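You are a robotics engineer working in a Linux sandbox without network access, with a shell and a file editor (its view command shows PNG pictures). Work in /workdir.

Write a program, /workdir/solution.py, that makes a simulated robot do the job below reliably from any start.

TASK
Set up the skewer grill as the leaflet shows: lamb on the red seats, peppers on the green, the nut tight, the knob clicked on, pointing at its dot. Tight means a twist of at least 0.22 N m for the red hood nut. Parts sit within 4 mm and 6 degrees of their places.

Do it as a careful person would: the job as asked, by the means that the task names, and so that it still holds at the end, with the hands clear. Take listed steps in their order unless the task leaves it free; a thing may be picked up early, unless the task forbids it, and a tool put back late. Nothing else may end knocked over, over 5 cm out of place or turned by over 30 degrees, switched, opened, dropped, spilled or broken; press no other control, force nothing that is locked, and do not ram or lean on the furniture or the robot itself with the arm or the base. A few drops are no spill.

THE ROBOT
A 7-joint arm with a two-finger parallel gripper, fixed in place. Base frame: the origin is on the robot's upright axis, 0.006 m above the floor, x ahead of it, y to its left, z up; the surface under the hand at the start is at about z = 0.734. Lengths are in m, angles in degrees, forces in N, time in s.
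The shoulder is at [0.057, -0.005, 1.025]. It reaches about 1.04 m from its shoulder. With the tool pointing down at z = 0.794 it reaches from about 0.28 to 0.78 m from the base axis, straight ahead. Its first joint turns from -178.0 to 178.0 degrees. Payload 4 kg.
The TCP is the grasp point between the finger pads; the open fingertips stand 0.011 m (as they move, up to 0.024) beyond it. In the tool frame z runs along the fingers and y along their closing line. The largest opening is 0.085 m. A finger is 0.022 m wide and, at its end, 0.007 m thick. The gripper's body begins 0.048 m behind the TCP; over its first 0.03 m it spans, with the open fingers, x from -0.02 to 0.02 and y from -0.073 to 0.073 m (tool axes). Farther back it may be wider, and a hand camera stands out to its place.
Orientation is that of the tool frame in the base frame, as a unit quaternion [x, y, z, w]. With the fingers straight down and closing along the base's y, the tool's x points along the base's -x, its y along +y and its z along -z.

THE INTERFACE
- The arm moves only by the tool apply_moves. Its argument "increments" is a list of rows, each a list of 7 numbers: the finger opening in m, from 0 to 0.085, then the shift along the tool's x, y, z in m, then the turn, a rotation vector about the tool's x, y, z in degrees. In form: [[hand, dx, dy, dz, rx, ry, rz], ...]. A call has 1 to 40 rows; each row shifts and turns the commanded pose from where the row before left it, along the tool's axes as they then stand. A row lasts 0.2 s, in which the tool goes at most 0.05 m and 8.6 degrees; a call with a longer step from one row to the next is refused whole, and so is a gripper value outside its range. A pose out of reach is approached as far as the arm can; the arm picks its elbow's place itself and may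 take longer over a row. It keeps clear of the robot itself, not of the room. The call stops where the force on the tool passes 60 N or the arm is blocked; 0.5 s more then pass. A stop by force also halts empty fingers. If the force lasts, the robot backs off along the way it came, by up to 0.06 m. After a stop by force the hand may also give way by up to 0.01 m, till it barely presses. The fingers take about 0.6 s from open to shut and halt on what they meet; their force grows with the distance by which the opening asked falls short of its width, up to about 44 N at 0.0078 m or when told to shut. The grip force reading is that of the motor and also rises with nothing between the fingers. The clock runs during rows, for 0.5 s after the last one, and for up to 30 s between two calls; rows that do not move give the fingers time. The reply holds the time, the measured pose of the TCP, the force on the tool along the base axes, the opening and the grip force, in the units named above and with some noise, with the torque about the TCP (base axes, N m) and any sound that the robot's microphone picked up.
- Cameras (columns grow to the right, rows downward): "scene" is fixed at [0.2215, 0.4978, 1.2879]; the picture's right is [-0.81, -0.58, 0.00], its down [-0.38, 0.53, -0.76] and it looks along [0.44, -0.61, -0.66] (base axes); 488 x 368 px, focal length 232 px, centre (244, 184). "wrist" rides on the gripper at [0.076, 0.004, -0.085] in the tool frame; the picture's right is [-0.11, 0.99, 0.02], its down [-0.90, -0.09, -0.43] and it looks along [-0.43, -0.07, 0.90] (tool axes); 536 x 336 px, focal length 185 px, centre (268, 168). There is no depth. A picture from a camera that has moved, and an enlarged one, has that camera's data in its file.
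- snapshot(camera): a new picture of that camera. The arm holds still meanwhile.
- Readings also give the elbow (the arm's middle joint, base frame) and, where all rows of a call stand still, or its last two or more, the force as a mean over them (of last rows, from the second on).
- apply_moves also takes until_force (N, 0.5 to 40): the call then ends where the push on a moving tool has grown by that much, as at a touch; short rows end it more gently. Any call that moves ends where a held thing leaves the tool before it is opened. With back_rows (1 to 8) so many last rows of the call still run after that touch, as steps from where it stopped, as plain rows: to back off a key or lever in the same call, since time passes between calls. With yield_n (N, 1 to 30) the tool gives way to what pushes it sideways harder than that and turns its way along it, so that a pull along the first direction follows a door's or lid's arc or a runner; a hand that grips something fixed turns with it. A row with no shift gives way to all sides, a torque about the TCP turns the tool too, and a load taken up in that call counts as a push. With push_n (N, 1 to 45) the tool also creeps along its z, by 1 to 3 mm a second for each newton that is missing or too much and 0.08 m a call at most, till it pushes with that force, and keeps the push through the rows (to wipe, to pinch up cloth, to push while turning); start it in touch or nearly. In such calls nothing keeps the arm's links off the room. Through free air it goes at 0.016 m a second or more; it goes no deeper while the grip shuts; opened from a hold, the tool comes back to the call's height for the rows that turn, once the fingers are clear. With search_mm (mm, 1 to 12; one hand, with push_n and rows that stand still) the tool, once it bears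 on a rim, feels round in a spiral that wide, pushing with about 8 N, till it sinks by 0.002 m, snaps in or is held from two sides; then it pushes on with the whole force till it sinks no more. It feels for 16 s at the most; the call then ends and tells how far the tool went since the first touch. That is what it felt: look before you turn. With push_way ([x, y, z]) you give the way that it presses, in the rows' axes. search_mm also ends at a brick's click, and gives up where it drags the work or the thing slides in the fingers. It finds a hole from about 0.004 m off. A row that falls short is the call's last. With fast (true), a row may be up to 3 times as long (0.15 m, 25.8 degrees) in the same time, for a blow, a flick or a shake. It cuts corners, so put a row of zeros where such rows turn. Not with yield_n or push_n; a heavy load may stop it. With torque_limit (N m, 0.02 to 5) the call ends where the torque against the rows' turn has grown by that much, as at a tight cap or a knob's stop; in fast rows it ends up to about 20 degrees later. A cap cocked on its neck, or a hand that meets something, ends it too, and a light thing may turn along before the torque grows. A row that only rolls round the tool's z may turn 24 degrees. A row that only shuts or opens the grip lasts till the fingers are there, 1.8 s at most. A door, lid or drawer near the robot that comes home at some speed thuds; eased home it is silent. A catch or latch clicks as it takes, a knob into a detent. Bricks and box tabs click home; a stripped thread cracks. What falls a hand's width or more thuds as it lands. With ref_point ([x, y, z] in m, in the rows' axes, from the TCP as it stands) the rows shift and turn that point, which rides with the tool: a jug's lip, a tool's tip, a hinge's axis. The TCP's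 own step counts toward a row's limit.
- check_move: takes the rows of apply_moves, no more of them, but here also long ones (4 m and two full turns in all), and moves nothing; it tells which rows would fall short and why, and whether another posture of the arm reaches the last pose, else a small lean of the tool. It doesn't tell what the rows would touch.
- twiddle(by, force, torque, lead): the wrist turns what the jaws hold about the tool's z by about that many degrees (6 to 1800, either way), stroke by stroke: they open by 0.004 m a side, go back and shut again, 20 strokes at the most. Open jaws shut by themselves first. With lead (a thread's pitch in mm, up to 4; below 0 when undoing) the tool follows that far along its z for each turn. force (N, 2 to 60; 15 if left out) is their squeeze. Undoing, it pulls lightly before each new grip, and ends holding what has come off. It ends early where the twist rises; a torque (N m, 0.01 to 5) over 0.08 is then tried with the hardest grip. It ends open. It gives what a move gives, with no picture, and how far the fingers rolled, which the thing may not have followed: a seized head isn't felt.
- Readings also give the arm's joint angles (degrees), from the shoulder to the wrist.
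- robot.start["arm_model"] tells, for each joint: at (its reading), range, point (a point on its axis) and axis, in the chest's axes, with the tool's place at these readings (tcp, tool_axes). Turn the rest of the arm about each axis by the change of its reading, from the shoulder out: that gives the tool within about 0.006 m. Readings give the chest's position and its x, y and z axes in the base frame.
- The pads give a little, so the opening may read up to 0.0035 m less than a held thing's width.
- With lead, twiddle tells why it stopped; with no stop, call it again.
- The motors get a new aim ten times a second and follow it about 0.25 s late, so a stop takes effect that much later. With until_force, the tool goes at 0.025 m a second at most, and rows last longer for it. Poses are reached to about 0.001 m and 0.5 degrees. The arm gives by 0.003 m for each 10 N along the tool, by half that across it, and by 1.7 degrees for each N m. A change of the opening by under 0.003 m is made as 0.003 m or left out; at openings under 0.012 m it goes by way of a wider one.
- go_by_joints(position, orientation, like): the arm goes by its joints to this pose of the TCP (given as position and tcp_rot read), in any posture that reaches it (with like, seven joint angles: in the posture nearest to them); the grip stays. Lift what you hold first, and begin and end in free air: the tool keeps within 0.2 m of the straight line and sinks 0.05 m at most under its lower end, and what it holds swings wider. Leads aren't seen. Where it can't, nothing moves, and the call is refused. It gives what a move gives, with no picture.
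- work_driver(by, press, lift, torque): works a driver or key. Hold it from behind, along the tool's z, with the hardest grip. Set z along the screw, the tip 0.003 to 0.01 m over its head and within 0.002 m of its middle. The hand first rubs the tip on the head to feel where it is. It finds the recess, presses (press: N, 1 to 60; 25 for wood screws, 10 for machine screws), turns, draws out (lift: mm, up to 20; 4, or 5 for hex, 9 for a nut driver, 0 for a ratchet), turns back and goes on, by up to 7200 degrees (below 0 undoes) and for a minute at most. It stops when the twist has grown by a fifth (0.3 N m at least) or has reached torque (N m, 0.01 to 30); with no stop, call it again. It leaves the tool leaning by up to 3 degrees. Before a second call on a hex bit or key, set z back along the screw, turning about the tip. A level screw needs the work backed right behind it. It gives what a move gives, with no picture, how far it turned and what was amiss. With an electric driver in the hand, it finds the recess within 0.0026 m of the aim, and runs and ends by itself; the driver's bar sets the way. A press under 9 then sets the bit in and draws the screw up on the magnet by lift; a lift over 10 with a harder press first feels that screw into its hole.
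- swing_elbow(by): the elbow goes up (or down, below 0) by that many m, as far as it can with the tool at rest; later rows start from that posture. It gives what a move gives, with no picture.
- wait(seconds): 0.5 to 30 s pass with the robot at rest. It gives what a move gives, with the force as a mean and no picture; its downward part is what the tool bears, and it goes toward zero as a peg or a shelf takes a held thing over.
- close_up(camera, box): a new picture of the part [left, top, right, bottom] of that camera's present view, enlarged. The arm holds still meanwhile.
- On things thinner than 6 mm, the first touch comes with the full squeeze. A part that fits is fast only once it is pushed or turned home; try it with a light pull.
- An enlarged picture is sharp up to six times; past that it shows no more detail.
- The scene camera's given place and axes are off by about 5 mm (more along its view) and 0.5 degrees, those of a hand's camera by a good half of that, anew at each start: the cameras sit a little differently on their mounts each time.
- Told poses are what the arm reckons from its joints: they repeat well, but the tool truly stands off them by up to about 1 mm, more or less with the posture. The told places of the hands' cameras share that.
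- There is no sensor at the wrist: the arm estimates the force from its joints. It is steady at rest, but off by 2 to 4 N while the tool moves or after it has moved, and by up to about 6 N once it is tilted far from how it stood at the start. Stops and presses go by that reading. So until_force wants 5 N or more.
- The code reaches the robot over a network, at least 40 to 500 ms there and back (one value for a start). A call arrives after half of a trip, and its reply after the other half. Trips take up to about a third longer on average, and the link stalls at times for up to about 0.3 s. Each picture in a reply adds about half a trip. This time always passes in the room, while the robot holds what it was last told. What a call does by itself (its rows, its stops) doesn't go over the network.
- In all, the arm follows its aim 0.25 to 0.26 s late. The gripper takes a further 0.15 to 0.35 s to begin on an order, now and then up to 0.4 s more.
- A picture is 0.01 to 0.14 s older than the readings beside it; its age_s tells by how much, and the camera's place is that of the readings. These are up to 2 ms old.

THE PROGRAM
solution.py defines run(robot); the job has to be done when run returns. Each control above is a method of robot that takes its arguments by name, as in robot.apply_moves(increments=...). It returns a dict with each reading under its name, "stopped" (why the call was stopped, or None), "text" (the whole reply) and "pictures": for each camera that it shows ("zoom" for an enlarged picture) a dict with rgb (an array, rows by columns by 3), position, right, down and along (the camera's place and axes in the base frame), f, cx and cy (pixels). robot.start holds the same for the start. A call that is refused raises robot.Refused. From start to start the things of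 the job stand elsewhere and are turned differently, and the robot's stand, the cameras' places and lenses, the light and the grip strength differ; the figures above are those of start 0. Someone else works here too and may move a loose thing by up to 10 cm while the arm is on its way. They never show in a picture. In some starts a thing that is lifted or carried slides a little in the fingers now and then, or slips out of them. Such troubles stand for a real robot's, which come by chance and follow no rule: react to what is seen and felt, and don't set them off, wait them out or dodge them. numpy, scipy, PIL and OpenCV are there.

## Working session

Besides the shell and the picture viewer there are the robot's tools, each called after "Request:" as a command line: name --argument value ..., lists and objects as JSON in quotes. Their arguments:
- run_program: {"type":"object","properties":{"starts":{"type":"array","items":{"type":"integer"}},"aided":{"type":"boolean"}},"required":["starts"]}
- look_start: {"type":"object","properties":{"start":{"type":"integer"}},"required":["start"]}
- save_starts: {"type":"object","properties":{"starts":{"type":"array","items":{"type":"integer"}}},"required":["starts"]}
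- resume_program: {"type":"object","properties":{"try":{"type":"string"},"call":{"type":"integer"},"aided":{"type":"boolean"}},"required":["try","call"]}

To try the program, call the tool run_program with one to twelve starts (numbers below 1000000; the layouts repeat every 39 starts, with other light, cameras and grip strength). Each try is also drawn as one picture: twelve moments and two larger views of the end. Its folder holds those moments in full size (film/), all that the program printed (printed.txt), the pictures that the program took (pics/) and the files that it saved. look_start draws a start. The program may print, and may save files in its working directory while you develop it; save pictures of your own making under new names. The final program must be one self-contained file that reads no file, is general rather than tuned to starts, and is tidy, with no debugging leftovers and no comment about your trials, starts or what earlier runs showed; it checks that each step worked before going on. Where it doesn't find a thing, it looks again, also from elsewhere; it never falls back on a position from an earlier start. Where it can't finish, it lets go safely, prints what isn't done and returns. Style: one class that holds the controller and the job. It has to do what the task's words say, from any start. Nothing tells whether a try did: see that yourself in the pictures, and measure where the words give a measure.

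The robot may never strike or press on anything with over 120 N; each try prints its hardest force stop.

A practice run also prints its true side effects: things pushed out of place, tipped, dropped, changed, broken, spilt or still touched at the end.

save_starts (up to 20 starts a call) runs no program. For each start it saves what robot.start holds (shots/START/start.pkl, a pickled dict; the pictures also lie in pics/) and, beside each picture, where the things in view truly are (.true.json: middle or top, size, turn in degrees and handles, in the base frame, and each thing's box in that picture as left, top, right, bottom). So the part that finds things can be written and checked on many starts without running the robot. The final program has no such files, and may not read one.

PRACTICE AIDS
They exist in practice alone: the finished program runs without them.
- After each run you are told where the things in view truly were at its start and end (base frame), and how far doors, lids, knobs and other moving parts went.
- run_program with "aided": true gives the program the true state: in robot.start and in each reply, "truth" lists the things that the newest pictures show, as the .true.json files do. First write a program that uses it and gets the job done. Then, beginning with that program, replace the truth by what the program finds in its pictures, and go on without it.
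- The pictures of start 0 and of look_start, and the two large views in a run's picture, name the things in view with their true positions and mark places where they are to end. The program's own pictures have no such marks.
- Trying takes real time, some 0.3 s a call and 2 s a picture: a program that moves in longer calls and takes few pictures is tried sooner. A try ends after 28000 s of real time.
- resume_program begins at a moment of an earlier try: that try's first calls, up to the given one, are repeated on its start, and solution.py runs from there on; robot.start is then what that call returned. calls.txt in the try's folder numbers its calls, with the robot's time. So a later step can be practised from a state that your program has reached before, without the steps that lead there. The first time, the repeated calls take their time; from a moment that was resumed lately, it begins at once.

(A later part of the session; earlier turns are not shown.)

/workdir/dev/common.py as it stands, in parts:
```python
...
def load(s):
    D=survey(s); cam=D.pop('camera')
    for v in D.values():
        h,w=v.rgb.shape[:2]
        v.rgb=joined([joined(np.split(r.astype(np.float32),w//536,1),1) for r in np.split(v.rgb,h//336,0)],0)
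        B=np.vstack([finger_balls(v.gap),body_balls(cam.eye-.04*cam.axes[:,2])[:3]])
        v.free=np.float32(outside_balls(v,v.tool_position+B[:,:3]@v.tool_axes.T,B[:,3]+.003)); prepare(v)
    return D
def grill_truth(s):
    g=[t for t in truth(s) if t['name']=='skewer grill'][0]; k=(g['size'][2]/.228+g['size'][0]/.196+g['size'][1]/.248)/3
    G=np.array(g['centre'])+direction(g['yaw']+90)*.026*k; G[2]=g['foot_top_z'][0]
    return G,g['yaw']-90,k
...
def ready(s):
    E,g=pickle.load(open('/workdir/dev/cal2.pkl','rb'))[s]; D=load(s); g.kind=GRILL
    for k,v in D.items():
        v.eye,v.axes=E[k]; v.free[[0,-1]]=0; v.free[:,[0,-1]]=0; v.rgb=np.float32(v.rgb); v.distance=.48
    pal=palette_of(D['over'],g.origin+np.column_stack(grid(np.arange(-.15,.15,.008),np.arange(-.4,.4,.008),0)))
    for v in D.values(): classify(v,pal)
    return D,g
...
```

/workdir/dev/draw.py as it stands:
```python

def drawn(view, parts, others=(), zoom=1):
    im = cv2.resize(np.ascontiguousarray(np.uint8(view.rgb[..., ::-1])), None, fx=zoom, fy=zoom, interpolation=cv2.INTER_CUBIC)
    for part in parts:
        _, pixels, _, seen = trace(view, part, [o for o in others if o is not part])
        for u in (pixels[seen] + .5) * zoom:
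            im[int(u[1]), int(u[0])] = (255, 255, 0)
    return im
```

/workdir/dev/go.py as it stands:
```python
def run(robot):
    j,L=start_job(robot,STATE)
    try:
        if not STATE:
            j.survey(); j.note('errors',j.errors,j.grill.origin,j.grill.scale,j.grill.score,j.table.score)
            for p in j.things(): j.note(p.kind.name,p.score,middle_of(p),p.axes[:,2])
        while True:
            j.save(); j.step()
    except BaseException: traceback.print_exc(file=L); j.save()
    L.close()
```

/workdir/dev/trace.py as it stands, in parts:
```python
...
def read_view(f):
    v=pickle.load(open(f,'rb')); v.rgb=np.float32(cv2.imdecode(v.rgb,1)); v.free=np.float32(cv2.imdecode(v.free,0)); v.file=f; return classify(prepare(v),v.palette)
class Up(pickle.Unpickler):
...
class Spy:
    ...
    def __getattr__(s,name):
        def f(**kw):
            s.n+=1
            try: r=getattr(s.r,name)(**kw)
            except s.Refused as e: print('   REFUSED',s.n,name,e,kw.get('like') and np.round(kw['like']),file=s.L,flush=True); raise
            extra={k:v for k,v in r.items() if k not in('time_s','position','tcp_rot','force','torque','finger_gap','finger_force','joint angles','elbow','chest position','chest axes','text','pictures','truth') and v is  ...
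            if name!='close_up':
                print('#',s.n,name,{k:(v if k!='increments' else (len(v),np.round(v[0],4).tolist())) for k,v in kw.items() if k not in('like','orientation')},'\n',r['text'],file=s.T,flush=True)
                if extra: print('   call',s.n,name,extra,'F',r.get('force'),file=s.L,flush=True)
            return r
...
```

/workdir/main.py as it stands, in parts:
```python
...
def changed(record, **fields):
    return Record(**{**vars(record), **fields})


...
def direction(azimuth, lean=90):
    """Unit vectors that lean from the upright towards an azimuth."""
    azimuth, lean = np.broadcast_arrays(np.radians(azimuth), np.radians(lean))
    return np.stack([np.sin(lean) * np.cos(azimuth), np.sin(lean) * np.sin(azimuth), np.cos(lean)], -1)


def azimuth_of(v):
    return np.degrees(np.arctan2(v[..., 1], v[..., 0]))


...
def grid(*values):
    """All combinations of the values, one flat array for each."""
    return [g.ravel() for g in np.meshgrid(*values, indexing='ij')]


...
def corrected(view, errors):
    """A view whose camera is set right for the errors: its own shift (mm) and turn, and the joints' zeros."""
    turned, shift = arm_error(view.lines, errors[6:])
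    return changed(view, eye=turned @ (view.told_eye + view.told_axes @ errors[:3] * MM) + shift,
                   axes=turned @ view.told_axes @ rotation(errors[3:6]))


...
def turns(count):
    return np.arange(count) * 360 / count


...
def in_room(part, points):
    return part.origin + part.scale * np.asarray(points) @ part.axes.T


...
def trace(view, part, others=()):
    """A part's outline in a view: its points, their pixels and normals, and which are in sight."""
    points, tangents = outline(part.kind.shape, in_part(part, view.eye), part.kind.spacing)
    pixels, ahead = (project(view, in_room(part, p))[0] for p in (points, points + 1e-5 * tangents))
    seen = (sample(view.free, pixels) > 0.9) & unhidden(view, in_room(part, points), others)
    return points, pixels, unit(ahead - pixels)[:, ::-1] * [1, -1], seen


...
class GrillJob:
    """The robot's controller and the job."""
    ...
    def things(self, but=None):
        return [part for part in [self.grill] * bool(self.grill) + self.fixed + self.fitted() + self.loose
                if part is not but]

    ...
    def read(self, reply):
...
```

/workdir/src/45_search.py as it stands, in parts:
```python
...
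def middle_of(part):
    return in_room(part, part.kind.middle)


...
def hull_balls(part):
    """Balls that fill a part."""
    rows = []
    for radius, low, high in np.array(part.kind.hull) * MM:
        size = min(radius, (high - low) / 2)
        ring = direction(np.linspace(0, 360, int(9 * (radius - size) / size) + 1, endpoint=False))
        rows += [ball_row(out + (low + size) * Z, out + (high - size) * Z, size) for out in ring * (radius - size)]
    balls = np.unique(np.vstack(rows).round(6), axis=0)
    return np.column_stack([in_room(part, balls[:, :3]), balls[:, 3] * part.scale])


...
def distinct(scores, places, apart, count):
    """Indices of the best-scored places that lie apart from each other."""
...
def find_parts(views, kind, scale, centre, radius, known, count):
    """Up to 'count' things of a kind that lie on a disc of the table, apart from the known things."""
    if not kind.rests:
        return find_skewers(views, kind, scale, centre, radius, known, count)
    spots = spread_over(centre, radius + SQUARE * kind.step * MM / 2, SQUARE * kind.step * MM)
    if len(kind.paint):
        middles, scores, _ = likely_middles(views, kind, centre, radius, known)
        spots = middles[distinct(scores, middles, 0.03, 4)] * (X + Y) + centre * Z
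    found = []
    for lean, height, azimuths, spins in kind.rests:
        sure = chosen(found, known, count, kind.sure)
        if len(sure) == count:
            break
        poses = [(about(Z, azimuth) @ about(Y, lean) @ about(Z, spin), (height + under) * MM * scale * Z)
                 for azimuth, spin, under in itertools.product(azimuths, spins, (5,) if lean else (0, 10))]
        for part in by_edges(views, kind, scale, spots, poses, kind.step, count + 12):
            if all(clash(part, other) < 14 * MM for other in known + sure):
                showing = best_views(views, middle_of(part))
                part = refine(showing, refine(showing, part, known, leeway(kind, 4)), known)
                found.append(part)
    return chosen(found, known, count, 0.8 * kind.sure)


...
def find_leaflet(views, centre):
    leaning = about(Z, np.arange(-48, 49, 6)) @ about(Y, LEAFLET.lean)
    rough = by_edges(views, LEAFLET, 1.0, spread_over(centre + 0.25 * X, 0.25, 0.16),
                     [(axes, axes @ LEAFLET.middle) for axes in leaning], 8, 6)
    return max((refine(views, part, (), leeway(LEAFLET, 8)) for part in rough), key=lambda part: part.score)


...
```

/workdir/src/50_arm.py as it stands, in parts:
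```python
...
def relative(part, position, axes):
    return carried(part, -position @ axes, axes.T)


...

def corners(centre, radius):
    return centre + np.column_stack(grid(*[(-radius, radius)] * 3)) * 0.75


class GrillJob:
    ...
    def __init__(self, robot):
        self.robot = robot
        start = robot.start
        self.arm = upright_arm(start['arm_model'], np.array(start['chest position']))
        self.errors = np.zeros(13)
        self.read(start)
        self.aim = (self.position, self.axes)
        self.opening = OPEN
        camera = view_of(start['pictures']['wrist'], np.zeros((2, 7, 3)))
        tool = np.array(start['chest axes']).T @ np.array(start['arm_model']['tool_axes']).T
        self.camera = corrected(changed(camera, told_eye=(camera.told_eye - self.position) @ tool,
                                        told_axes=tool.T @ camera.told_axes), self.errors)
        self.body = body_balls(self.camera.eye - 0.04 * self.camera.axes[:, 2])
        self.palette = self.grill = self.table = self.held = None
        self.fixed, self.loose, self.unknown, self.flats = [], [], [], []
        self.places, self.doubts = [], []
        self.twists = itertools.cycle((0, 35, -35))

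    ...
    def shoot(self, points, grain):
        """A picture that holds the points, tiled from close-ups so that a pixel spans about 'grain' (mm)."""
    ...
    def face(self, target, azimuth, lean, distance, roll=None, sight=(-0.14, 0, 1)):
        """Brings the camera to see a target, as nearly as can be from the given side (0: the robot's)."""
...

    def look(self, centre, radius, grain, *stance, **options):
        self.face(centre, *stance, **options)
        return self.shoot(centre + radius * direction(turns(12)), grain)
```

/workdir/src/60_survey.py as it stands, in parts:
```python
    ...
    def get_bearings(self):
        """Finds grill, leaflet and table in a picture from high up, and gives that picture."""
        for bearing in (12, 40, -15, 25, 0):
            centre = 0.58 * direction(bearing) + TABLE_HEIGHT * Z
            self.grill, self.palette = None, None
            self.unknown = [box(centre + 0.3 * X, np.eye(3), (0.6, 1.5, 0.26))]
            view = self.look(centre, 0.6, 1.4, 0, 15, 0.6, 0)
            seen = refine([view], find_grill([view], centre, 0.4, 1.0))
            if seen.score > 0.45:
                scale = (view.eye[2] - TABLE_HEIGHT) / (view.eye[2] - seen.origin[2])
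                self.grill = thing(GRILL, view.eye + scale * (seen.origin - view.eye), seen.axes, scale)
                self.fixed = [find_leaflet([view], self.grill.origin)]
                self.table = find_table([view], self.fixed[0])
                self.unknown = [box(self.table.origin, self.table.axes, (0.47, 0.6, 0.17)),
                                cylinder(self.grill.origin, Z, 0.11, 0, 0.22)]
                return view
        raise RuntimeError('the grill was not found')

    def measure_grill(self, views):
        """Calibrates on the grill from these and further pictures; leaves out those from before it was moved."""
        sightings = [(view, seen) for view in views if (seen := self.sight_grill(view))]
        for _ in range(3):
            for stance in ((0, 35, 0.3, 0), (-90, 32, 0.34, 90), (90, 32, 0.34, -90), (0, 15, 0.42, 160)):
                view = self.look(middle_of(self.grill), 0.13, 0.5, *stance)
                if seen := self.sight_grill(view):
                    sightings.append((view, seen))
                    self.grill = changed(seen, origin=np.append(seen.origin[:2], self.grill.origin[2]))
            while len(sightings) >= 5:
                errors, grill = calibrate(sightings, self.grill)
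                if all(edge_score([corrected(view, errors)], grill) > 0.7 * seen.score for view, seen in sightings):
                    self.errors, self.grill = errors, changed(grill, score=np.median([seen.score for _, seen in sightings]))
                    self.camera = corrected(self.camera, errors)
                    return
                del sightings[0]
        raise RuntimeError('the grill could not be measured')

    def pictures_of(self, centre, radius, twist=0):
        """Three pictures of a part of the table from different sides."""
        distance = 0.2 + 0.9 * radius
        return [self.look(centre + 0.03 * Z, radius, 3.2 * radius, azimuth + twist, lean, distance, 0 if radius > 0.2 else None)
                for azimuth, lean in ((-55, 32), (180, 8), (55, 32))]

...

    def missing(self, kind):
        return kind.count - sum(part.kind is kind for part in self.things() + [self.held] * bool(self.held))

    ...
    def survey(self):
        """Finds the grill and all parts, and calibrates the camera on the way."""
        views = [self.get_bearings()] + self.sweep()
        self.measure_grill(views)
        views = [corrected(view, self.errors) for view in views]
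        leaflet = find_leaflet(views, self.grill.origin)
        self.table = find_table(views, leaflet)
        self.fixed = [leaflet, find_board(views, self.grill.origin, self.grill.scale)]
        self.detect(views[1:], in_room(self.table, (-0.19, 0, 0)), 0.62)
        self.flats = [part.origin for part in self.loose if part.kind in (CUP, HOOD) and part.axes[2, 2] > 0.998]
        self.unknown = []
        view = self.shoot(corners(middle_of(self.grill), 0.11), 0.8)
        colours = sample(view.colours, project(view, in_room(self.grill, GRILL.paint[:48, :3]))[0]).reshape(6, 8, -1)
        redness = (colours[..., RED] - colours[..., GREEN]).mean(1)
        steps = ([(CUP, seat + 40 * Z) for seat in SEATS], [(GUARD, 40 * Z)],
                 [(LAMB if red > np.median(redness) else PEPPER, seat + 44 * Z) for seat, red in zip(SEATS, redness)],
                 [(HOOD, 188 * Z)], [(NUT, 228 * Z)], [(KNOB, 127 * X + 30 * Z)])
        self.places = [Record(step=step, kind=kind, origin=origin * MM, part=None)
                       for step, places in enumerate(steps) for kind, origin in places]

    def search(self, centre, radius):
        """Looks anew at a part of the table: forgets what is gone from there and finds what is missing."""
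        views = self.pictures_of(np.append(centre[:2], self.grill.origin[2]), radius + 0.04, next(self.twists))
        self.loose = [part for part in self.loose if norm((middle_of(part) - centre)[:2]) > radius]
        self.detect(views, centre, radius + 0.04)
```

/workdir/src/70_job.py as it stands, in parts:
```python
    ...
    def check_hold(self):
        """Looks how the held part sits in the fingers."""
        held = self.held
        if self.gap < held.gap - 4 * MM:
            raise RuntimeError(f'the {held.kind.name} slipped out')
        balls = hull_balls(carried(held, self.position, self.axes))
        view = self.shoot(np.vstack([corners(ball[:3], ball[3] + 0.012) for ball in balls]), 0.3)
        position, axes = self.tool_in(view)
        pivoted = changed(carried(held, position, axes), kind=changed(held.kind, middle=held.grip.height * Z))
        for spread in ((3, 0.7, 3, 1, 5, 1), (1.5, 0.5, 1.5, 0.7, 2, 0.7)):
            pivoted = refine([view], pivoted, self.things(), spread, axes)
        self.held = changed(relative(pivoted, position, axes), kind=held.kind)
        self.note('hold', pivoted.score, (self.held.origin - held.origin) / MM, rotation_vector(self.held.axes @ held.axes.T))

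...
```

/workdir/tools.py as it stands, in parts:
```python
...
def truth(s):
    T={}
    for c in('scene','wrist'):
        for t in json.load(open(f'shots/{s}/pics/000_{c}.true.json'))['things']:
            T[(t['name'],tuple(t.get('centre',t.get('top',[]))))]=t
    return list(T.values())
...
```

```bash
cd /workdir && head -24 runs/010_start2/log.txt; cat dev/common.py; cat > dev/rv.py <<'E'
# helpers to look at the views/states of a run
import sys; sys.path.insert(0,'/workdir')
exec(open('/workdir/main.py').read()); exec(open('/workdir/dev/trace.py').read())
import glob
def states(run): return sorted(glob.glob('/workdir/runs/%s/state*.pkl'%run))
def job(run,i=0):
    f=states(run)[i] if isinstance(i,int) else '/workdir/runs/%s/state%s.pkl'%(run,i)
    j=GrillJob.__new__(GrillJob); vars(j).update(Up(f).load()); j.note=print; j.twists=itertools.cycle((0,35,-35)); return j
def views(run,j=None,n=None):
    vs=[read_view(f) for f in sorted(glob.glob('/workdir/runs/%s/view*.pkl'%run))[:n]]
    return [corrected(v,j.errors) for v in vs] if j else vs
def drawn(v,parts,z=1,others=()):
    im=np.uint8(np.clip(v.rgb,0,255))[...,::-1]; im=cv2.resize(im,None,fx=z,fy=z,interpolation=cv2.INTER_AREA if z<1 else cv2.INTER_CUBIC).copy()
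    for part in parts:
        _,u,_,seen=trace(v,part,[o for o in others if o is not part])
        for x,y in np.rint((u[seen]+.5)*z-.5).astype(int):
            if 0<=x<im.shape[1] and 0<=y<im.shape[0]: im[y,x]=(255,255,0)
    return im
def sheet(ims,cols,name):
    h=max(i.shape[0] for i in ims); w=max(i.shape[1] for i in ims); rows=-(-len(ims)//cols); S=np.zeros((rows*h,cols*w,3),np.uint8)
    for k,i in enumerate(ims): S[k//cols*h:k//cols*h+i.shape[0],k%cols*w:k%cols*w+i.shape[1]]=i
    cv2.imwrite('/workdir/v/%s.png'%name,S)
E
python3 - <<'E'
exec(open('/workdir/dev/rv.py').read())
j=job('010_start0'); vs=views('010_start0',j,7)
print([v.rgb.shape for v in vs])
sheet([drawn(v,j.things()+[j.table],.75) for v in vs[1:]],2,'a')
E
```

```text
120/92 #53 errors [ 0.  -3.6 -5.3  0.2 -0.1  0.   0.  -0.1  0.   0.   0.1 -0.1 -0. ] [0.534 0.047 0.749] 0.95 0.79 0.7
120/92 #53 grill 0.79 [0.534 0.047 0.792] [-0. -0.  1.]
120/92 #53 leaflet 0.52 [0.819 0.021 0.878] [0.511 0.032 0.859]
120/92 #53 board 0.56 [ 0.445 -0.211  0.758] [ 0. -0.  1.]
120/92 #53 lamb skewer 0.53 [ 0.574 -0.176  0.825] [-0.077 -0.114  0.99 ]
120/92 #53 lamb skewer 0.52 [ 0.565 -0.091  0.824] [-0.013 -0.086  0.996]
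120/92 #53 lamb skewer 0.51 [ 0.513 -0.166  0.772] [-0.214 -0.976  0.034]
120/92 #53 pepper skewer 0.74 [ 0.531 -0.355  0.77 ] [ 0.035 -0.974 -0.224]
120/92 #53 pepper skewer 0.59 [ 0.509 -0.264  0.774] [ 0.363  0.932 -0.024]
120/92 #53 hood 0.7 [ 0.356 -0.204  0.772] [0.007 0.002 1.   ]
120/92 #53 guard 0.74 [0.699 0.364 0.821] [-0.004  0.003  1.   ]
120/92 #53 nut 0.89 [0.623 0.276 0.768] [-0.051 -0.023  0.998]
120/92 #53 cup 0.62 [0.518 0.213 0.773] [0.01  0.012 1.   ]
120/92 #53 cup 0.59 [0.432 0.254 0.773] [0.01  0.004 1.   ]
120/92 #53 cup 0.58 [0.507 0.304 0.773] [ 0.006 -0.003  1.   ]
120/92 #53 cup 0.57 [0.39  0.333 0.763] [-0.01   0.017  1.   ]
120/92 #53 cup 0.55 [0.545 0.409 0.774] [-0.016  0.001  1.   ]
120/92 #53 cup 0.54 [0.443 0.442 0.774] [-0.018 -0.007  1.   ]
120/92 #53 state saved
123/92 #53 PLAN cup [0.518 0.213 0.759] -10.04 [-0.055 -0.032  0.04 ] [-0.309  0.    -0.951] [ 37.   32.9   0.  104.   26.5  38.3  97.9]
   call 56 apply_moves {"joints allow a turn about the tool's z of": [350.0, -100.0]} F [0.4, -0.6, -1.0]
129/132 #58 pregrasp 0.64 0.72 [ 0.011 -0.288  0.44 ]
   call 59 apply_moves {"joints allow a turn about the tool's z of": [350.0, -110.0]} F [1.1, 0.2, -1.3]
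   call 60 apply_moves {"joints allow a turn about the tool's z of": [350.0, -110.0]} F [-0.8, -1.2, -1.5]
import sys,time; sys.path.insert(0,'/workdir')
from tools import *; from main import *
np.set_printoptions(precision=3,suppress=True,linewidth=200)
def mount(view,error):
    view.eye = view.told_eye + view.told_axes @ error[:3] * MM; view.axes = view.told_axes @ rotation(error[3:]); return view
def load(s):
    D=survey(s); cam=D.pop('camera')
    for v in D.values():
        h,w=v.rgb.shape[:2]
        v.rgb=joined([joined(np.split(r.astype(np.float32),w//536,1),1) for r in np.split(v.rgb,h//336,0)],0)
        B=np.vstack([finger_balls(v.gap),body_balls(cam.eye-.04*cam.axes[:,2])[:3]])
        v.free=np.float32(outside_balls(v,v.tool_position+B[:,:3]@v.tool_axes.T,B[:,3]+.003)); prepare(v)
    return D
def grill_truth(s):
    g=[t for t in truth(s) if t['name']=='skewer grill'][0]; k=(g['size'][2]/.228+g['size'][0]/.196+g['size'][1]/.248)/3
    G=np.array(g['centre'])+direction(g['yaw']+90)*.026*k; G[2]=g['foot_top_z'][0]
    return G,g['yaw']-90,k
def old_views():
    err,g=pickle.load(open('dev/cal.pkl','rb'))[0]; O={}
    for tag,p,R,pic in pickle.load(open('runs/006_start0/D.pkl','rb')):
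        v=view_of(pic,err); v.free=np.ones(v.rgb.shape[:2],np.float32); O.setdefault(tag,[]).append(prepare(v))
    D=load(0)
    for v in D.values(): mount(v,err)
    return O,D,g
def circles(V,o,k,rs,zs,n=12):
    r,z=np.meshgrid(rs,zs); d=direction(np.arange(0,360,6)); S=0
    P=o+k*MM*(r[...,None,None]*d+z[...,None,None]*Z)
    for v in V:
        u=project(v,P)[0]; nn=unit(project(v,P+1e-5*np.cross(Z,d))[0]-u)[...,::-1]*[1,-1]; f=sample(v.edges,u); e=np.maximum(dot(f,doubled(nn))-.8*norm(f),0)*5
        S=S+np.log1p(e).mean(-1)/len(V)
    pk=np.argwhere(S==ndimage.maximum_filter(S,7)); pk=sorted(pk,key=lambda i:-S[tuple(i)])[:n]
    print(' '.join('(%.2f,%.2f):%.1f'%(r[tuple(i)],z[tuple(i)],S[tuple(i)]) for i in pk))
def plane_img(v,o,ex,ey,xr,yr,k,ppm=4,step=5):
    x,y=np.meshgrid(np.arange(xr[0],xr[1],1/ppm),np.arange(yr[1],yr[0],-1/ppm))
    u=project(v,o+k*MM*(x[...,None]*ex+y[...,None]*ey))[0].astype(np.float32)
    im=cv2.remap(np.uint8(np.clip(v.rgb*1.3,0,255))[...,::-1].copy(),u,None,cv2.INTER_CUBIC)
    for a in range(xr[0],xr[1],step):
        for b in range(yr[1],yr[0],-step):
            cv2.circle(im,(int((a-xr[0])*ppm),int((yr[1]-b)*ppm)),1 if a%(2*step)==0 and b%(2*step)==0 else 0,(255,255,0),-1)
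    for a in range(xr[0],xr[1],2*step): cv2.putText(im,str(a),(int((a-xr[0])*ppm),10),0,.35,(0,255,255))
    for b in range(yr[1],yr[0],-2*step): cv2.putText(im,str(b),(0,int((yr[1]-b)*ppm)+4),0,.35,(0,255,255))
    return im
def side_img(v,o,xr,yr,k,ppm=4,step=5,ax=Z): return plane_img(v,o,unit(np.cross(ax,v.eye-o)),ax,xr,yr,k,ppm,step)
def tri(V,px):
    A=0;b=0
    for v,u in zip(V,px): d=rays(v,u); M=np.eye(3)-np.outer(d,d); A=A+M; b=b+M@v.eye
    return np.linalg.solve(A,b)
def fitpos(V,part,reaches=(4,3,2,2,1,1,.5,.5)):
    for r in reaches:
        val=solve(edge_targets(V,part,r*MM,()),lambda v,view,P:project(view,in_room(part,P)+v)[0],np.full(3,.01),np.zeros(3)); part=changed(part,origin=part.origin+val)
    return part
def ringkind(*rs): return Record(spacing=.001,shape=[turned([(r,-.01),(r,0),(r-.01,0)]) for r in rs])
exec(open('/workdir/dev/draw.py').read())
SS=[0,2,3,6,8,11,20,21,24,25,28,35,37,38]
def ready(s):
    E,g=pickle.load(open('/workdir/dev/cal2.pkl','rb'))[s]; D=load(s); g.kind=GRILL
    for k,v in D.items():
        v.eye,v.axes=E[k]; v.free[[0,-1]]=0; v.free[:,[0,-1]]=0; v.rgb=np.float32(v.rgb); v.distance=.48
    pal=palette_of(D['over'],g.origin+np.column_stack(grid(np.arange(-.15,.15,.008),np.arange(-.4,.4,.008),0)))
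    for v in D.values(): classify(v,pal)
    return D,g
def crop(v,parts,p,size=.1,px=200,others=()):
    z=px/(size*pixels_per_metre(v,p)); u=project(v,p)[0]; M=np.array([[z,0,px/2-z*u[0]],[0,z,px/2-z*u[1]]])
    im=cv2.warpAffine(np.float32(v.rgb),M,(px,px),flags=cv2.INTER_CUBIC); im=np.uint8(np.clip(im*min(2.5,235/(np.percentile(im,98)+1)),0,255))[...,::-1].copy()
    for part in parts:
        _,u,_,seen=trace(v,part,[o for o in others if o is not part])
        for x,y in np.rint(u[seen]*z+M[:,2]).astype(int):
            if 0<=x<px and 0<=y<px: im[y,x]=(255,255,0)
    return im
TN={'cup':'drip cup','guard':'heater guard','hood':'grill hood','nut':'red hood nut'}
def off(s,p):
    T=[t for t in truth(s) if t['name']==TN.get(p.kind.name,p.kind.name)]
    if not T: return ''
    c=in_room(p,Z*p.kind.hull[-1][2]/2*MM); t=min(T,key=lambda t:norm(t['centre']-c))
    return '%s tilt %.0f/%s'%(((c-t['centre'])*1e3).round(0),angle_between(p.axes[:,2],Z),t.get('tilt'))
[(672, 1072, 3), (672, 536, 3), (672, 536, 3), (672, 536, 3), (672, 536, 3), (672, 536, 3), (672, 536, 3)]
```

View /workdir/v/a.png

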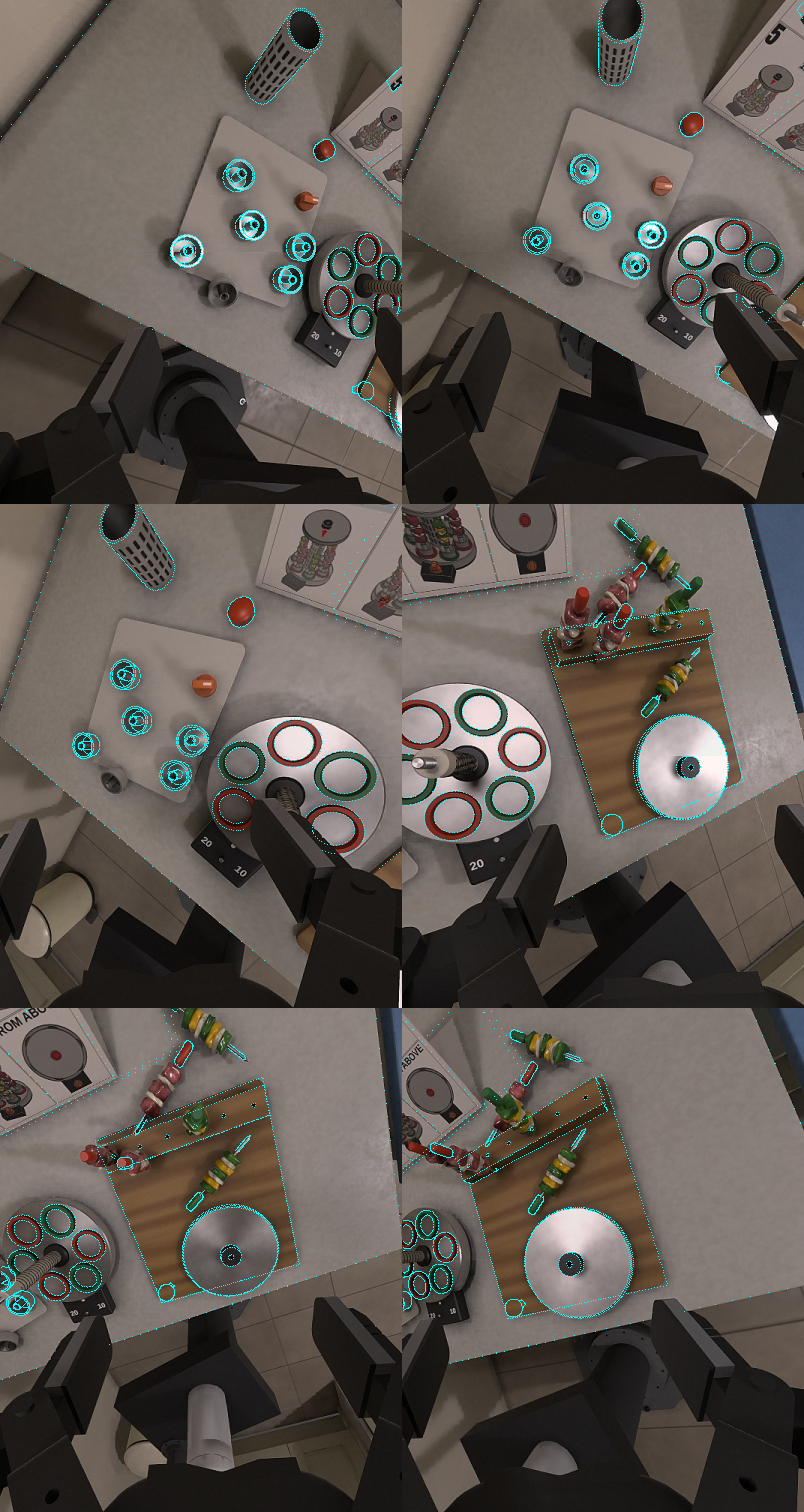

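```bash
cd /workdir && cat dev/survey.py | head -32; cat dev/t_all.py; cat tools.py; python3 - <<'E'
exec(open('/workdir/dev/common.py').read())
D,g=ready(0)
for k,v in D.items(): print(k,v.rgb.shape,round(v.f),v.eye-g.origin)
# extents of things relative to base
import collections
P=collections.defaultdict(list)
for s in range(39):
    G,yaw,k=grill_truth(s)
    for t in truth(s): P[t['name']].append(np.array(t['centre'])-G)
    P['G'].append(G)
for n,p in P.items(): p=np.array(p); print(n,len(p),np.percentile(p[:,0],[0,5,50,95,100]),np.percentile(p[:,1],[0,5,50,95,100]))
E
```

```text
import pickle,time,traceback
def disc(c,r,lo,hi):
    d=direction(np.arange(0,360,20))*r
    return np.vstack([c+d+lo*Z,c+d+hi*Z])
def run(robot):
    L=open('log.txt','w'); np.set_printoptions(precision=3,suppress=True,linewidth=200); t0=time.time()
    def note(s,*a): print('%.0f'%(time.time()-t0),s.reply['time_s'],*a,file=L,flush=True)
    GrillJob.note=note
    j=GrillJob(robot); D={'camera':j.camera}
    try:
        T=robot.start['truth']; g=[t for t in T if t['name']=='skewer grill'][0]
        k=g['size'][2]/.228; j.table=g['foot_top_z'][0]
        G=np.array(g['centre'])+direction(g['yaw']+90)*.026*k; G[2]=j.table
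        j.extra=[cylinder(G,Z,.02,0,.228*k),box(np.array([.8,0,j.table]),np.eye(3),(.6,1.5,.17)),box(np.array([1.2,0,j.table]),np.eye(3),(.42,1.5,.3))]
        def shot(tag,c,pts,az,lean,dist,side,grain):
            a,l=grid(np.arange(0,360,15),np.arange(0,50,5)); ways=direction(a,l)
            j.go_and_face(c,ways,dist,angle_between(ways,direction(az,lean))/5,side)
            j.note(tag,j.position,(j.position-j.aim[0])*1e3,rotation_vector(j.axes.T@j.aim[1]),j.joints)
            D[tag]=j.shoot(pts,grain); j.note(D[tag].rgb.shape,D[tag].f)
        c=np.array([.55,.15,.74]); shot('over',c,c+np.array([[a,b,0] for a in(-.3,.3) for b in(-.6,.6)]),195,10,.58,-direction(105),.0014)
        c=G+.04*Z; b=azimuth_of(G)
        for i,(az,lean,dist,side) in enumerate(((180,30,.33,-90),(90,32,.33,0),(-90,32,.33,180),(180,25,.42,70))):
            shot('cal%d'%i,c,disc(c,.15,0,0),b+az,lean,dist,direction(b+side),.0005)
        for n,keys in(('L',('cup','guard','nut')),('R',('lamb','pepper'))):
            P=np.array([t['centre'] for t in T if any(x in t['name'] for x in keys)]); c=(P.min(0)+P.max(0))/2; c[2]=j.table+.03; b=azimuth_of(c)
            for i,(az,lean) in enumerate(((180,5),(130,30),(230,30))):
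                shot('%s%d'%(n,i),c,disc(c,.24,0,0),b+az,lean,.46,direction(b-90),.0009)
        c=np.array([.85,.1,.85]); shot('leaf',c,disc(c,.3,-.1,.15),180,45,.55,-Y,.0011)
    except Exception: traceback.print_exc(file=L)
    pickle.dump(D,open('D.pkl','wb')); L.close()
from common import *
ims=[]
def short(s,p):
    T=[t for t in truth(s) if t['name']==TN.get(p.kind.name,p.kind.name)]; tilt=angle_between(p.axes[:,2],Z)
    if not T: return '%.0f'%tilt
    c=in_room(p,Z*p.kind.hull[-1][2]/2*MM); t=min(T,key=lambda t:norm(t['centre']-c))
    return 'BAD '+off(s,p) if norm(t['centre']-c)>.009 or abs(tilt-t['tilt'])>8 else ''
for s in map(int,sys.argv[1:]):
    D,g=ready(s); k=g.scale; t0=time.time()
    def T():
        global t0; t=time.time()-t0; t0=time.time(); return '(%.0fs)'%t
    g0=find_grill([D['over']],np.array([.52,.15,.74]),.4,1.0)
    lf=find_leaflet([D[x] for x in('over','leaf')],g.origin)
    print('==',s,'grill',round(g0.score,2),((g0.origin-g.origin)*1e3).round(),round(angle_between(g0.axes[:,0],g.axes[:,0])),'leaf',round(lf.score,2),(lf.origin-g.origin)[:2],round(azimuth_of(lf.axes[:,0])),T())
    known=[g,lf]
    for side,y,groups in(('R',-.28,([LAMB],[PEPPER],[HOOD])),('L',.3,([KNOB],[NUT],[GUARD],[CUP]))):
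        V=[D[side+i] for i in '012']
        for gr in groups:
            ch=find_parts(V,gr[0],k,g.origin+y*Y+.03*X,.34,known,gr[0].count); known+=ch
            print('  ',gr[0].name[:5],''.join('%.2f %s'%(p.score,short(s,p)) for p in ch),T(),end='')
    b=find_board([D['R'+i] for i in '012']+[D['over']],g.origin,k); print('   board',round(b.score,2),round(azimuth_of(b.axes[:,0])),T())
    ims.append(cv2.resize(drawn(D['over'],known+[b],known),None,fx=.85,fy=.85,interpolation=cv2.INTER_AREA))
sheet(ims,'v/a%s.png'%sys.argv[1],2)
import cv2,numpy as np,json,pickle
def up(p,s=2):
    im=cv2.imread(p); return cv2.resize(im,None,fx=s,fy=s,interpolation=cv2.INTER_CUBIC)
def sheet(paths,out,cols=3,s=1):
    ims=[up(p,s) if isinstance(p,str) else p for p in paths]
    h=max(i.shape[0] for i in ims); w=max(i.shape[1] for i in ims)
    rows=(len(ims)+cols-1)//cols
    S=np.zeros((h*rows,w*cols,3),np.uint8)
    for k,i in enumerate(ims):
        S[k//cols*h:k//cols*h+i.shape[0],k%cols*w:k%cols*w+i.shape[1]]=i
    cv2.imwrite(out,S)
def truth(s):
    T={}
    for c in('scene','wrist'):
        for t in json.load(open(f'shots/{s}/pics/000_{c}.true.json'))['things']:
            T[(t['name'],tuple(t.get('centre',t.get('top',[]))))]=t
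    return list(T.values())
def start(s): return pickle.load(open(f'shots/{s}/start.pkl','rb'))
def proj(c,P):
    d=np.array(P,float)-np.array(c['position']); z=d@np.array(c['along'])
    return np.stack([c['cx']+c['f']*(d@np.array(c['right']))/z,c['cy']+c['f']*(d@np.array(c['down']))/z],-1)
import glob
def fitim(im,w=536,h=400,rgb=True):
    s=min(w/im.shape[1],h/im.shape[0]); return cv2.resize(np.ascontiguousarray(im[...,::-1] if rgb else im),None,fx=s,fy=s,interpolation=cv2.INTER_AREA)
def survey(s): return pickle.load(open(sorted(glob.glob(f'/workdir/runs/*_start{s}/D.pkl'))[-1],'rb'))
def label(im,t): cv2.putText(im,str(t),(5,20),0,.6,(0,255,255),2); return im
over (672, 1072, 3) 446 [-0.096  0.105  0.577]
cal0 (672, 536, 3) 564 [-0.087  0.004  0.358]
cal1 (672, 536, 3) 524 [-0.004  0.163  0.326]
cal2 (672, 1072, 3) 738 [ 0.004 -0.163  0.327]
cal3 (672, 536, 3) 706 [-0.176 -0.005  0.42 ]
L0 (672, 536, 3) 485 [0.045 0.229 0.488]
L1 (672, 536, 3) 504 [-0.114  0.353  0.426]
L2 (672, 536, 3) 509 [0.025 0.016 0.429]
R0 (672, 536, 3) 486 [ 0.01  -0.284  0.487]
R1 (672, 536, 3) 503 [-0.015 -0.082  0.426]
R2 (672, 536, 3) 496 [-0.177 -0.363  0.429]
leaf (672, 1072, 3) 553 [-0.086  0.081  0.504]
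skewer grill 39 [-0.028 -0.027 -0.025 -0.021  0.02 ] [-0.015 -0.013 -0.001  0.012  0.014]
drip cup 234 [-0.283 -0.2   -0.081  0.042  0.101] [0.089 0.14  0.25  0.372 0.396]
lamb skewer 117 [-0.05   0.017  0.112  0.235  0.322] [-0.359 -0.314 -0.209 -0.124 -0.054]
pepper skewer 117 [-0.086 -0.008  0.123  0.253  0.336] [-0.485 -0.43  -0.328 -0.178 -0.118]
heater guard 39 [-0.074 -0.013  0.146  0.255  0.286] [0.223 0.242 0.332 0.455 0.484]
grill hood 39 [-0.209 -0.194 -0.101  0.011  0.042] [-0.392 -0.371 -0.289 -0.215 -0.169]
red hood nut 39 [-0.061 -0.046  0.084  0.168  0.217] [0.121 0.141 0.232 0.282 0.299]
G 39 [0.402 0.437 0.517 0.611 0.655] [-0.017  0.004  0.134  0.29   0.351]
```

```bash
cd /workdir && python3 - <<'E'
p='src/50_arm.py'; s=open(p).read()
s=s.replace('''    def look(self, centre, radius, grain, *stance, **options):
        self.face(centre, *stance, **options)
        return self.shoot(centre + radius * direction(turns(12)), grain)
''','''    def look(self, points, grain, *stance, **options):
        self.face(points.mean(0), *stance, **options)
        return self.shoot(points, grain)
''')
s=s.replace('''def corners(centre, radius):''','''def ring(centre, radius):
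    return centre + radius * direction(turns(12))


def corners(centre, radius):''')
open(p,'w').write(s)
p='src/45_search.py'; s=open(p).read()
s=s.replace("ring = direction(np.linspace","outs = direction(np.linspace").replace("for out in ring * (radius","for out in outs * (radius")
s=s.replace("distinct(scores, middles, 0.03, 4)","distinct(scores, middles, 0.03, 8)")
open(p,'w').write(s)
p='src/60_survey.py'; s=open(p).read()
s=s.replace("self.look(centre, 0.6, 1.4,","self.look(ring(centre, 0.6), 1.4,").replace("self.look(middle_of(self.grill), 0.13, 0.5,","self.look(ring(middle_of(self.grill), 0.13), 0.5,")
a=s.index("    def pictures_of"); b=s.index("    def missing")
s=s[:a]+'''    def pictures_of(self, points, grain, distance, roll=None):
        """Three pictures of a part of the table, from sides that differ from call to call."""
        twist = next(self.twists)
        return [self.look(points, grain, azimuth + twist, lean, distance, roll)
                for azimuth, lean in ((-65, 30), (180, 5), (65, 30))]

    def sweep(self):
        views = []
        for side in (0.27, -0.27):
            points = in_room(self.table, np.column_stack(grid((-0.46, 0), side + np.array((-0.36, 0.36)), 0.05)))
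            roll = azimuth_of(self.table.axes[:, 0]) - azimuth_of(points.mean(0))
            views += self.pictures_of(points, 0.8, 0.54, roll)
        return views

'''+s[b:]
s=s.replace('''        leaflet = find_leaflet(views, self.grill.origin)
''','''        front = self.look(corners(in_room(self.table, (0.03, 0, 0.12)), 0.3), 1.0, 0, 40, 0.58, 0)
        leaflet = find_leaflet([views[0], front], self.grill.origin)
''')
s=s.replace('''        view = self.shoot(corners(middle_of(self.grill), 0.11), 0.8)
''','')
s=s.replace("        self.measure_grill(views)\n","        view = self.measure_grill(views)\n").replace("""                    self.camera = corrected(self.camera, errors)
                    return
""","""                    self.camera = corrected(self.camera, errors)
                    return corrected(sightings[-1][0], errors)
""")
s=s.replace("in_room(self.table, (-0.19, 0, 0))","in_room(self.table, (-0.23, 0, 0))")
s=s.replace("self.pictures_of(np.append(centre[:2], self.grill.origin[2]), radius + 0.04, next(self.twists))","self.pictures_of(ring(np.append(centre[:2], self.grill.origin[2] + 0.04), radius + 0.06), 3 * radius, 0.25 + radius)")
open(p,'w').write(s)
p='src/70_job.py'; s=open(p).read()
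s=s.replace("        self.held = changed(relative(pivoted, position, axes), kind=held.kind)\n","        seen = relative(pivoted, position, axes)\n        self.held = changed(held, origin=seen.origin, axes=seen.axes)\n")
open(p,'w').write(s)
p='dev/trace.py'; s=open(p).read()
s=s.replace("and 'mean' not in k}","and 'mean' not in k and 'allow' not in k}")
s=s.replace("itertools.cycle((0,35,-35))","itertools.cycle((0,0,35,-35,-20))")
open(p,'w').write(s)
p='src/50_arm.py'; s=open(p).read()
s=s.replace("itertools.cycle((0, 35, -35))","itertools.cycle((0, 0, 35, -35, -20))")
open(p,'w').write(s)
E
./dv.sh dev/go.py
```

```text
(no output)
```

Request:
run_program --starts '[0,2,21]'

```text
start 0: the program ran to its end; ended at 257 s after 168 calls; force stops 0; side effects: grill cup3 is still touched; picture: runs/011_start0/film.png
truly, at the start (base frame, m): skewer grill middle [0.521, 0.03, 0.852], turned -107.0 degrees; drip cup middle [0.497, 0.352, 0.759], turned 123.0 degrees; drip cup middle [0.457, 0.277, 0.756], turned -84.0 degrees; drip cup middle [0.51, 0.171, 0.759], turned 109.0 degrees; drip cup middle [0.638, 0.31, 0.759], turned -11.0 degrees; drip cup middle [0.572, 0.265, 0.759], turned -74.0 degrees; drip cup middle [0.571, 0.164, 0.759], turned 69.0 degrees; lamb skewer middle [0.622, -0.175, 0.822], turned -106.0 degrees; pepper skewer middle [0.584, -0.312, 0.822], turned -133.0 degrees; lamb skewer middle [0.589, -0.209, 0.822], turned -110.0 degrees; pepper skewer middle [0.499, -0.303, 0.762], turned 7.0 degrees; lamb skewer middle [0.655, -0.293, 0.75], turned 20.0 degrees; pepper skewer middle [0.682, -0.395, 0.751], turned -77.0 degrees; heater guard middle [0.809, 0.316, 0.801], turned -164.0 degrees; grill hood middle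 [0.362, -0.246, 0.76], turned 12.0 degrees; red hood nut middle [0.764, 0.164, 0.745], turned 103.0 degrees
truly, at the end (base frame, m): skewer grill middle [0.521, 0.03, 0.852], turned -107.0 degrees; drip cup middle [0.497, 0.352, 0.759], turned 123.0 degrees; drip cup middle [0.457, 0.277, 0.756], turned -84.0 degrees; drip cup middle [0.592, -0.027, 0.791], turned 77.0 degrees; drip cup middle [0.637, 0.311, 0.824], turned -11.0 degrees; drip cup middle [0.566, 0.085, 0.791], turned -22.0 degrees; drip cup middle [0.611, 0.036, 0.791], turned 76.0 degrees; lamb skewer middle [0.622, -0.175, 0.822], turned -106.0 degrees; pepper skewer middle [0.584, -0.312, 0.822], turned -133.0 degrees; lamb skewer middle [0.589, -0.209, 0.822], turned -110.0 degrees; pepper skewer middle [0.499, -0.303, 0.762], turned 7.0 degrees; lamb skewer middle [0.655, -0.293, 0.75], turned 20.0 degrees; pepper skewer middle [0.682, -0.395, 0.751], turned -77.0 degrees; heater guard middle [0.809, 0.316, 0.801], turned -164.0 degrees; grill hood middle [0.362, -0.246, 0.76], turned 12.0 degrees; red hood nut middle [0.764, 0.164, 0.745], turned 103.0 degrees

start 2: the program ran to its end; ended at 274 s after 168 calls; force stops 0; side effects: grill cup0 is still touched; picture: runs/011_start2/film.png
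truly, at the start (base frame, m): skewer grill middle [0.51, 0.054, 0.857], turned -106.0 degrees; drip cup middle [0.443, 0.442, 0.774], turned -111.0 degrees; drip cup middle [0.39, 0.333, 0.763], turned 115.0 degrees; drip cup middle [0.432, 0.254, 0.774], turned -145.0 degrees; drip cup middle [0.544, 0.409, 0.774], turned -113.0 degrees; drip cup middle [0.507, 0.304, 0.774], turned 58.0 degrees; drip cup middle [0.518, 0.213, 0.774], turned -40.0 degrees; lamb skewer middle [0.563, -0.097, 0.829], turned -87.0 degrees; pepper skewer middle [0.569, -0.226, 0.829], turned -87.0 degrees; lamb skewer middle [0.512, -0.168, 0.773], turned -12.0 degrees; pepper skewer middle [0.511, -0.259, 0.774], turned -22.0 degrees; lamb skewer middle [0.567, -0.183, 0.829], turned -87.0 degrees; pepper skewer middle [0.533, -0.359, 0.769], turned 105.0 degrees; heater guard middle [0.698, 0.365, 0.821], turned -32.0 degrees; grill hood middle [0.357, -0.204, 0.772], turned -66.0 degrees; red hood nut middle [0.622, 0.277, 0.77], turned 103.0 degrees
truly, at the end (base frame, m): skewer grill middle [0.51, 0.054, 0.857], turned -106.0 degrees; drip cup middle [0.442, 0.441, 0.839], turned -111.0 degrees; drip cup middle [0.39, 0.333, 0.763], turned 115.0 degrees; drip cup middle [0.594, 0.06, 0.801], turned -135.0 degrees; drip cup middle [0.544, 0.409, 0.774], turned -113.0 degrees; drip cup middle [0.577, 0.002, 0.801], turned 64.0 degrees; drip cup middle [0.551, 0.105, 0.801], turned 81.0 degrees; lamb skewer middle [0.563, -0.097, 0.829], turned -87.0 degrees; pepper skewer middle [0.569, -0.226, 0.829], turned -87.0 degrees; lamb skewer middle [0.512, -0.168, 0.773], turned -12.0 degrees; pepper skewer middle [0.511, -0.259, 0.774], turned -22.0 degrees; lamb skewer middle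 [0.567, -0.183, 0.829], turned -87.0 degrees; pepper skewer middle [0.533, -0.359, 0.769], turned 105.0 degrees; heater guard middle [0.698, 0.365, 0.821], turned -32.0 degrees; grill hood middle [0.357, -0.204, 0.772], turned -66.0 degrees; red hood nut middle [0.622, 0.277, 0.77], turned 103.0 degrees

start 21: the program ran to its end; ended at 302 s after 178 calls; force stops 0; side effects: none; picture: runs/011_start21/film.png
truly, at the start (base frame, m): skewer grill middle [0.471, 0.186, 0.842], turned -57.0 degrees; drip cup middle [0.402, 0.55, 0.759], turned 160.0 degrees; drip cup middle [0.368, 0.485, 0.759], turned -31.0 degrees; drip cup middle [0.353, 0.407, 0.759], turned 55.0 degrees; drip cup middle [0.483, 0.549, 0.759], turned -40.0 degrees; drip cup middle [0.466, 0.493, 0.759], turned 157.0 degrees; drip cup middle [0.441, 0.377, 0.759], turned 118.0 degrees; lamb skewer middle [0.608, 0.145, 0.75], turned -29.0 degrees; pepper skewer middle [0.776, -0.047, 0.751], turned 18.0 degrees; lamb skewer middle [0.749, 0.072, 0.749], turned 48.0 degrees; pepper skewer middle [0.694, -0.078, 0.815], turned -69.0 degrees; lamb skewer middle [0.604, -0.001, 0.758], turned 13.0 degrees; pepper skewer middle [0.794, -0.147, 0.751], turned -176.0 degrees; heater guard middle [0.659, 0.522, 0.796], turned -39.0 degrees; grill hood middle [0.503, -0.134, 0.758], turned 67.0 degrees; red hood nut middle [0.518, 0.429, 0.755], turned -179.0 degrees
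truly, at the end (base frame, m): skewer grill middle [0.471, 0.186, 0.842], turned -57.0 degrees; drip cup middle [0.402, 0.55, 0.759], turned 160.0 degrees; drip cup middle [0.368, 0.485, 0.759], turned -31.0 degrees; drip cup middle [0.459, 0.25, 0.787], turned 161.0 degrees; drip cup middle [0.519, 0.254, 0.787], turned 87.0 degrees; drip cup middle [0.525, 0.149, 0.787], turned -45.0 degrees; drip cup middle [0.552, 0.202, 0.787], turned 96.0 degrees; lamb skewer middle [0.608, 0.145, 0.75], turned -29.0 degrees; pepper skewer middle [0.776, -0.047, 0.751], turned 18.0 degrees; lamb skewer middle [0.749, 0.072, 0.749], turned 48.0 degrees; pepper skewer middle [0.694, -0.078, 0.815], turned -69.0 degrees; lamb skewer middle [0.604, -0.001, 0.758], turned 13.0 degrees; pepper skewer middle [0.794, -0.147, 0.751], turned -176.0 degrees; heater guard middle [0.659, 0.522, 0.796], turned -39.0 degrees; grill hood middle [0.503, -0.134, 0.758], turned 67.0 degrees; red hood nut middle [0.518, 0.429, 0.755], turned -179.0 degrees
```

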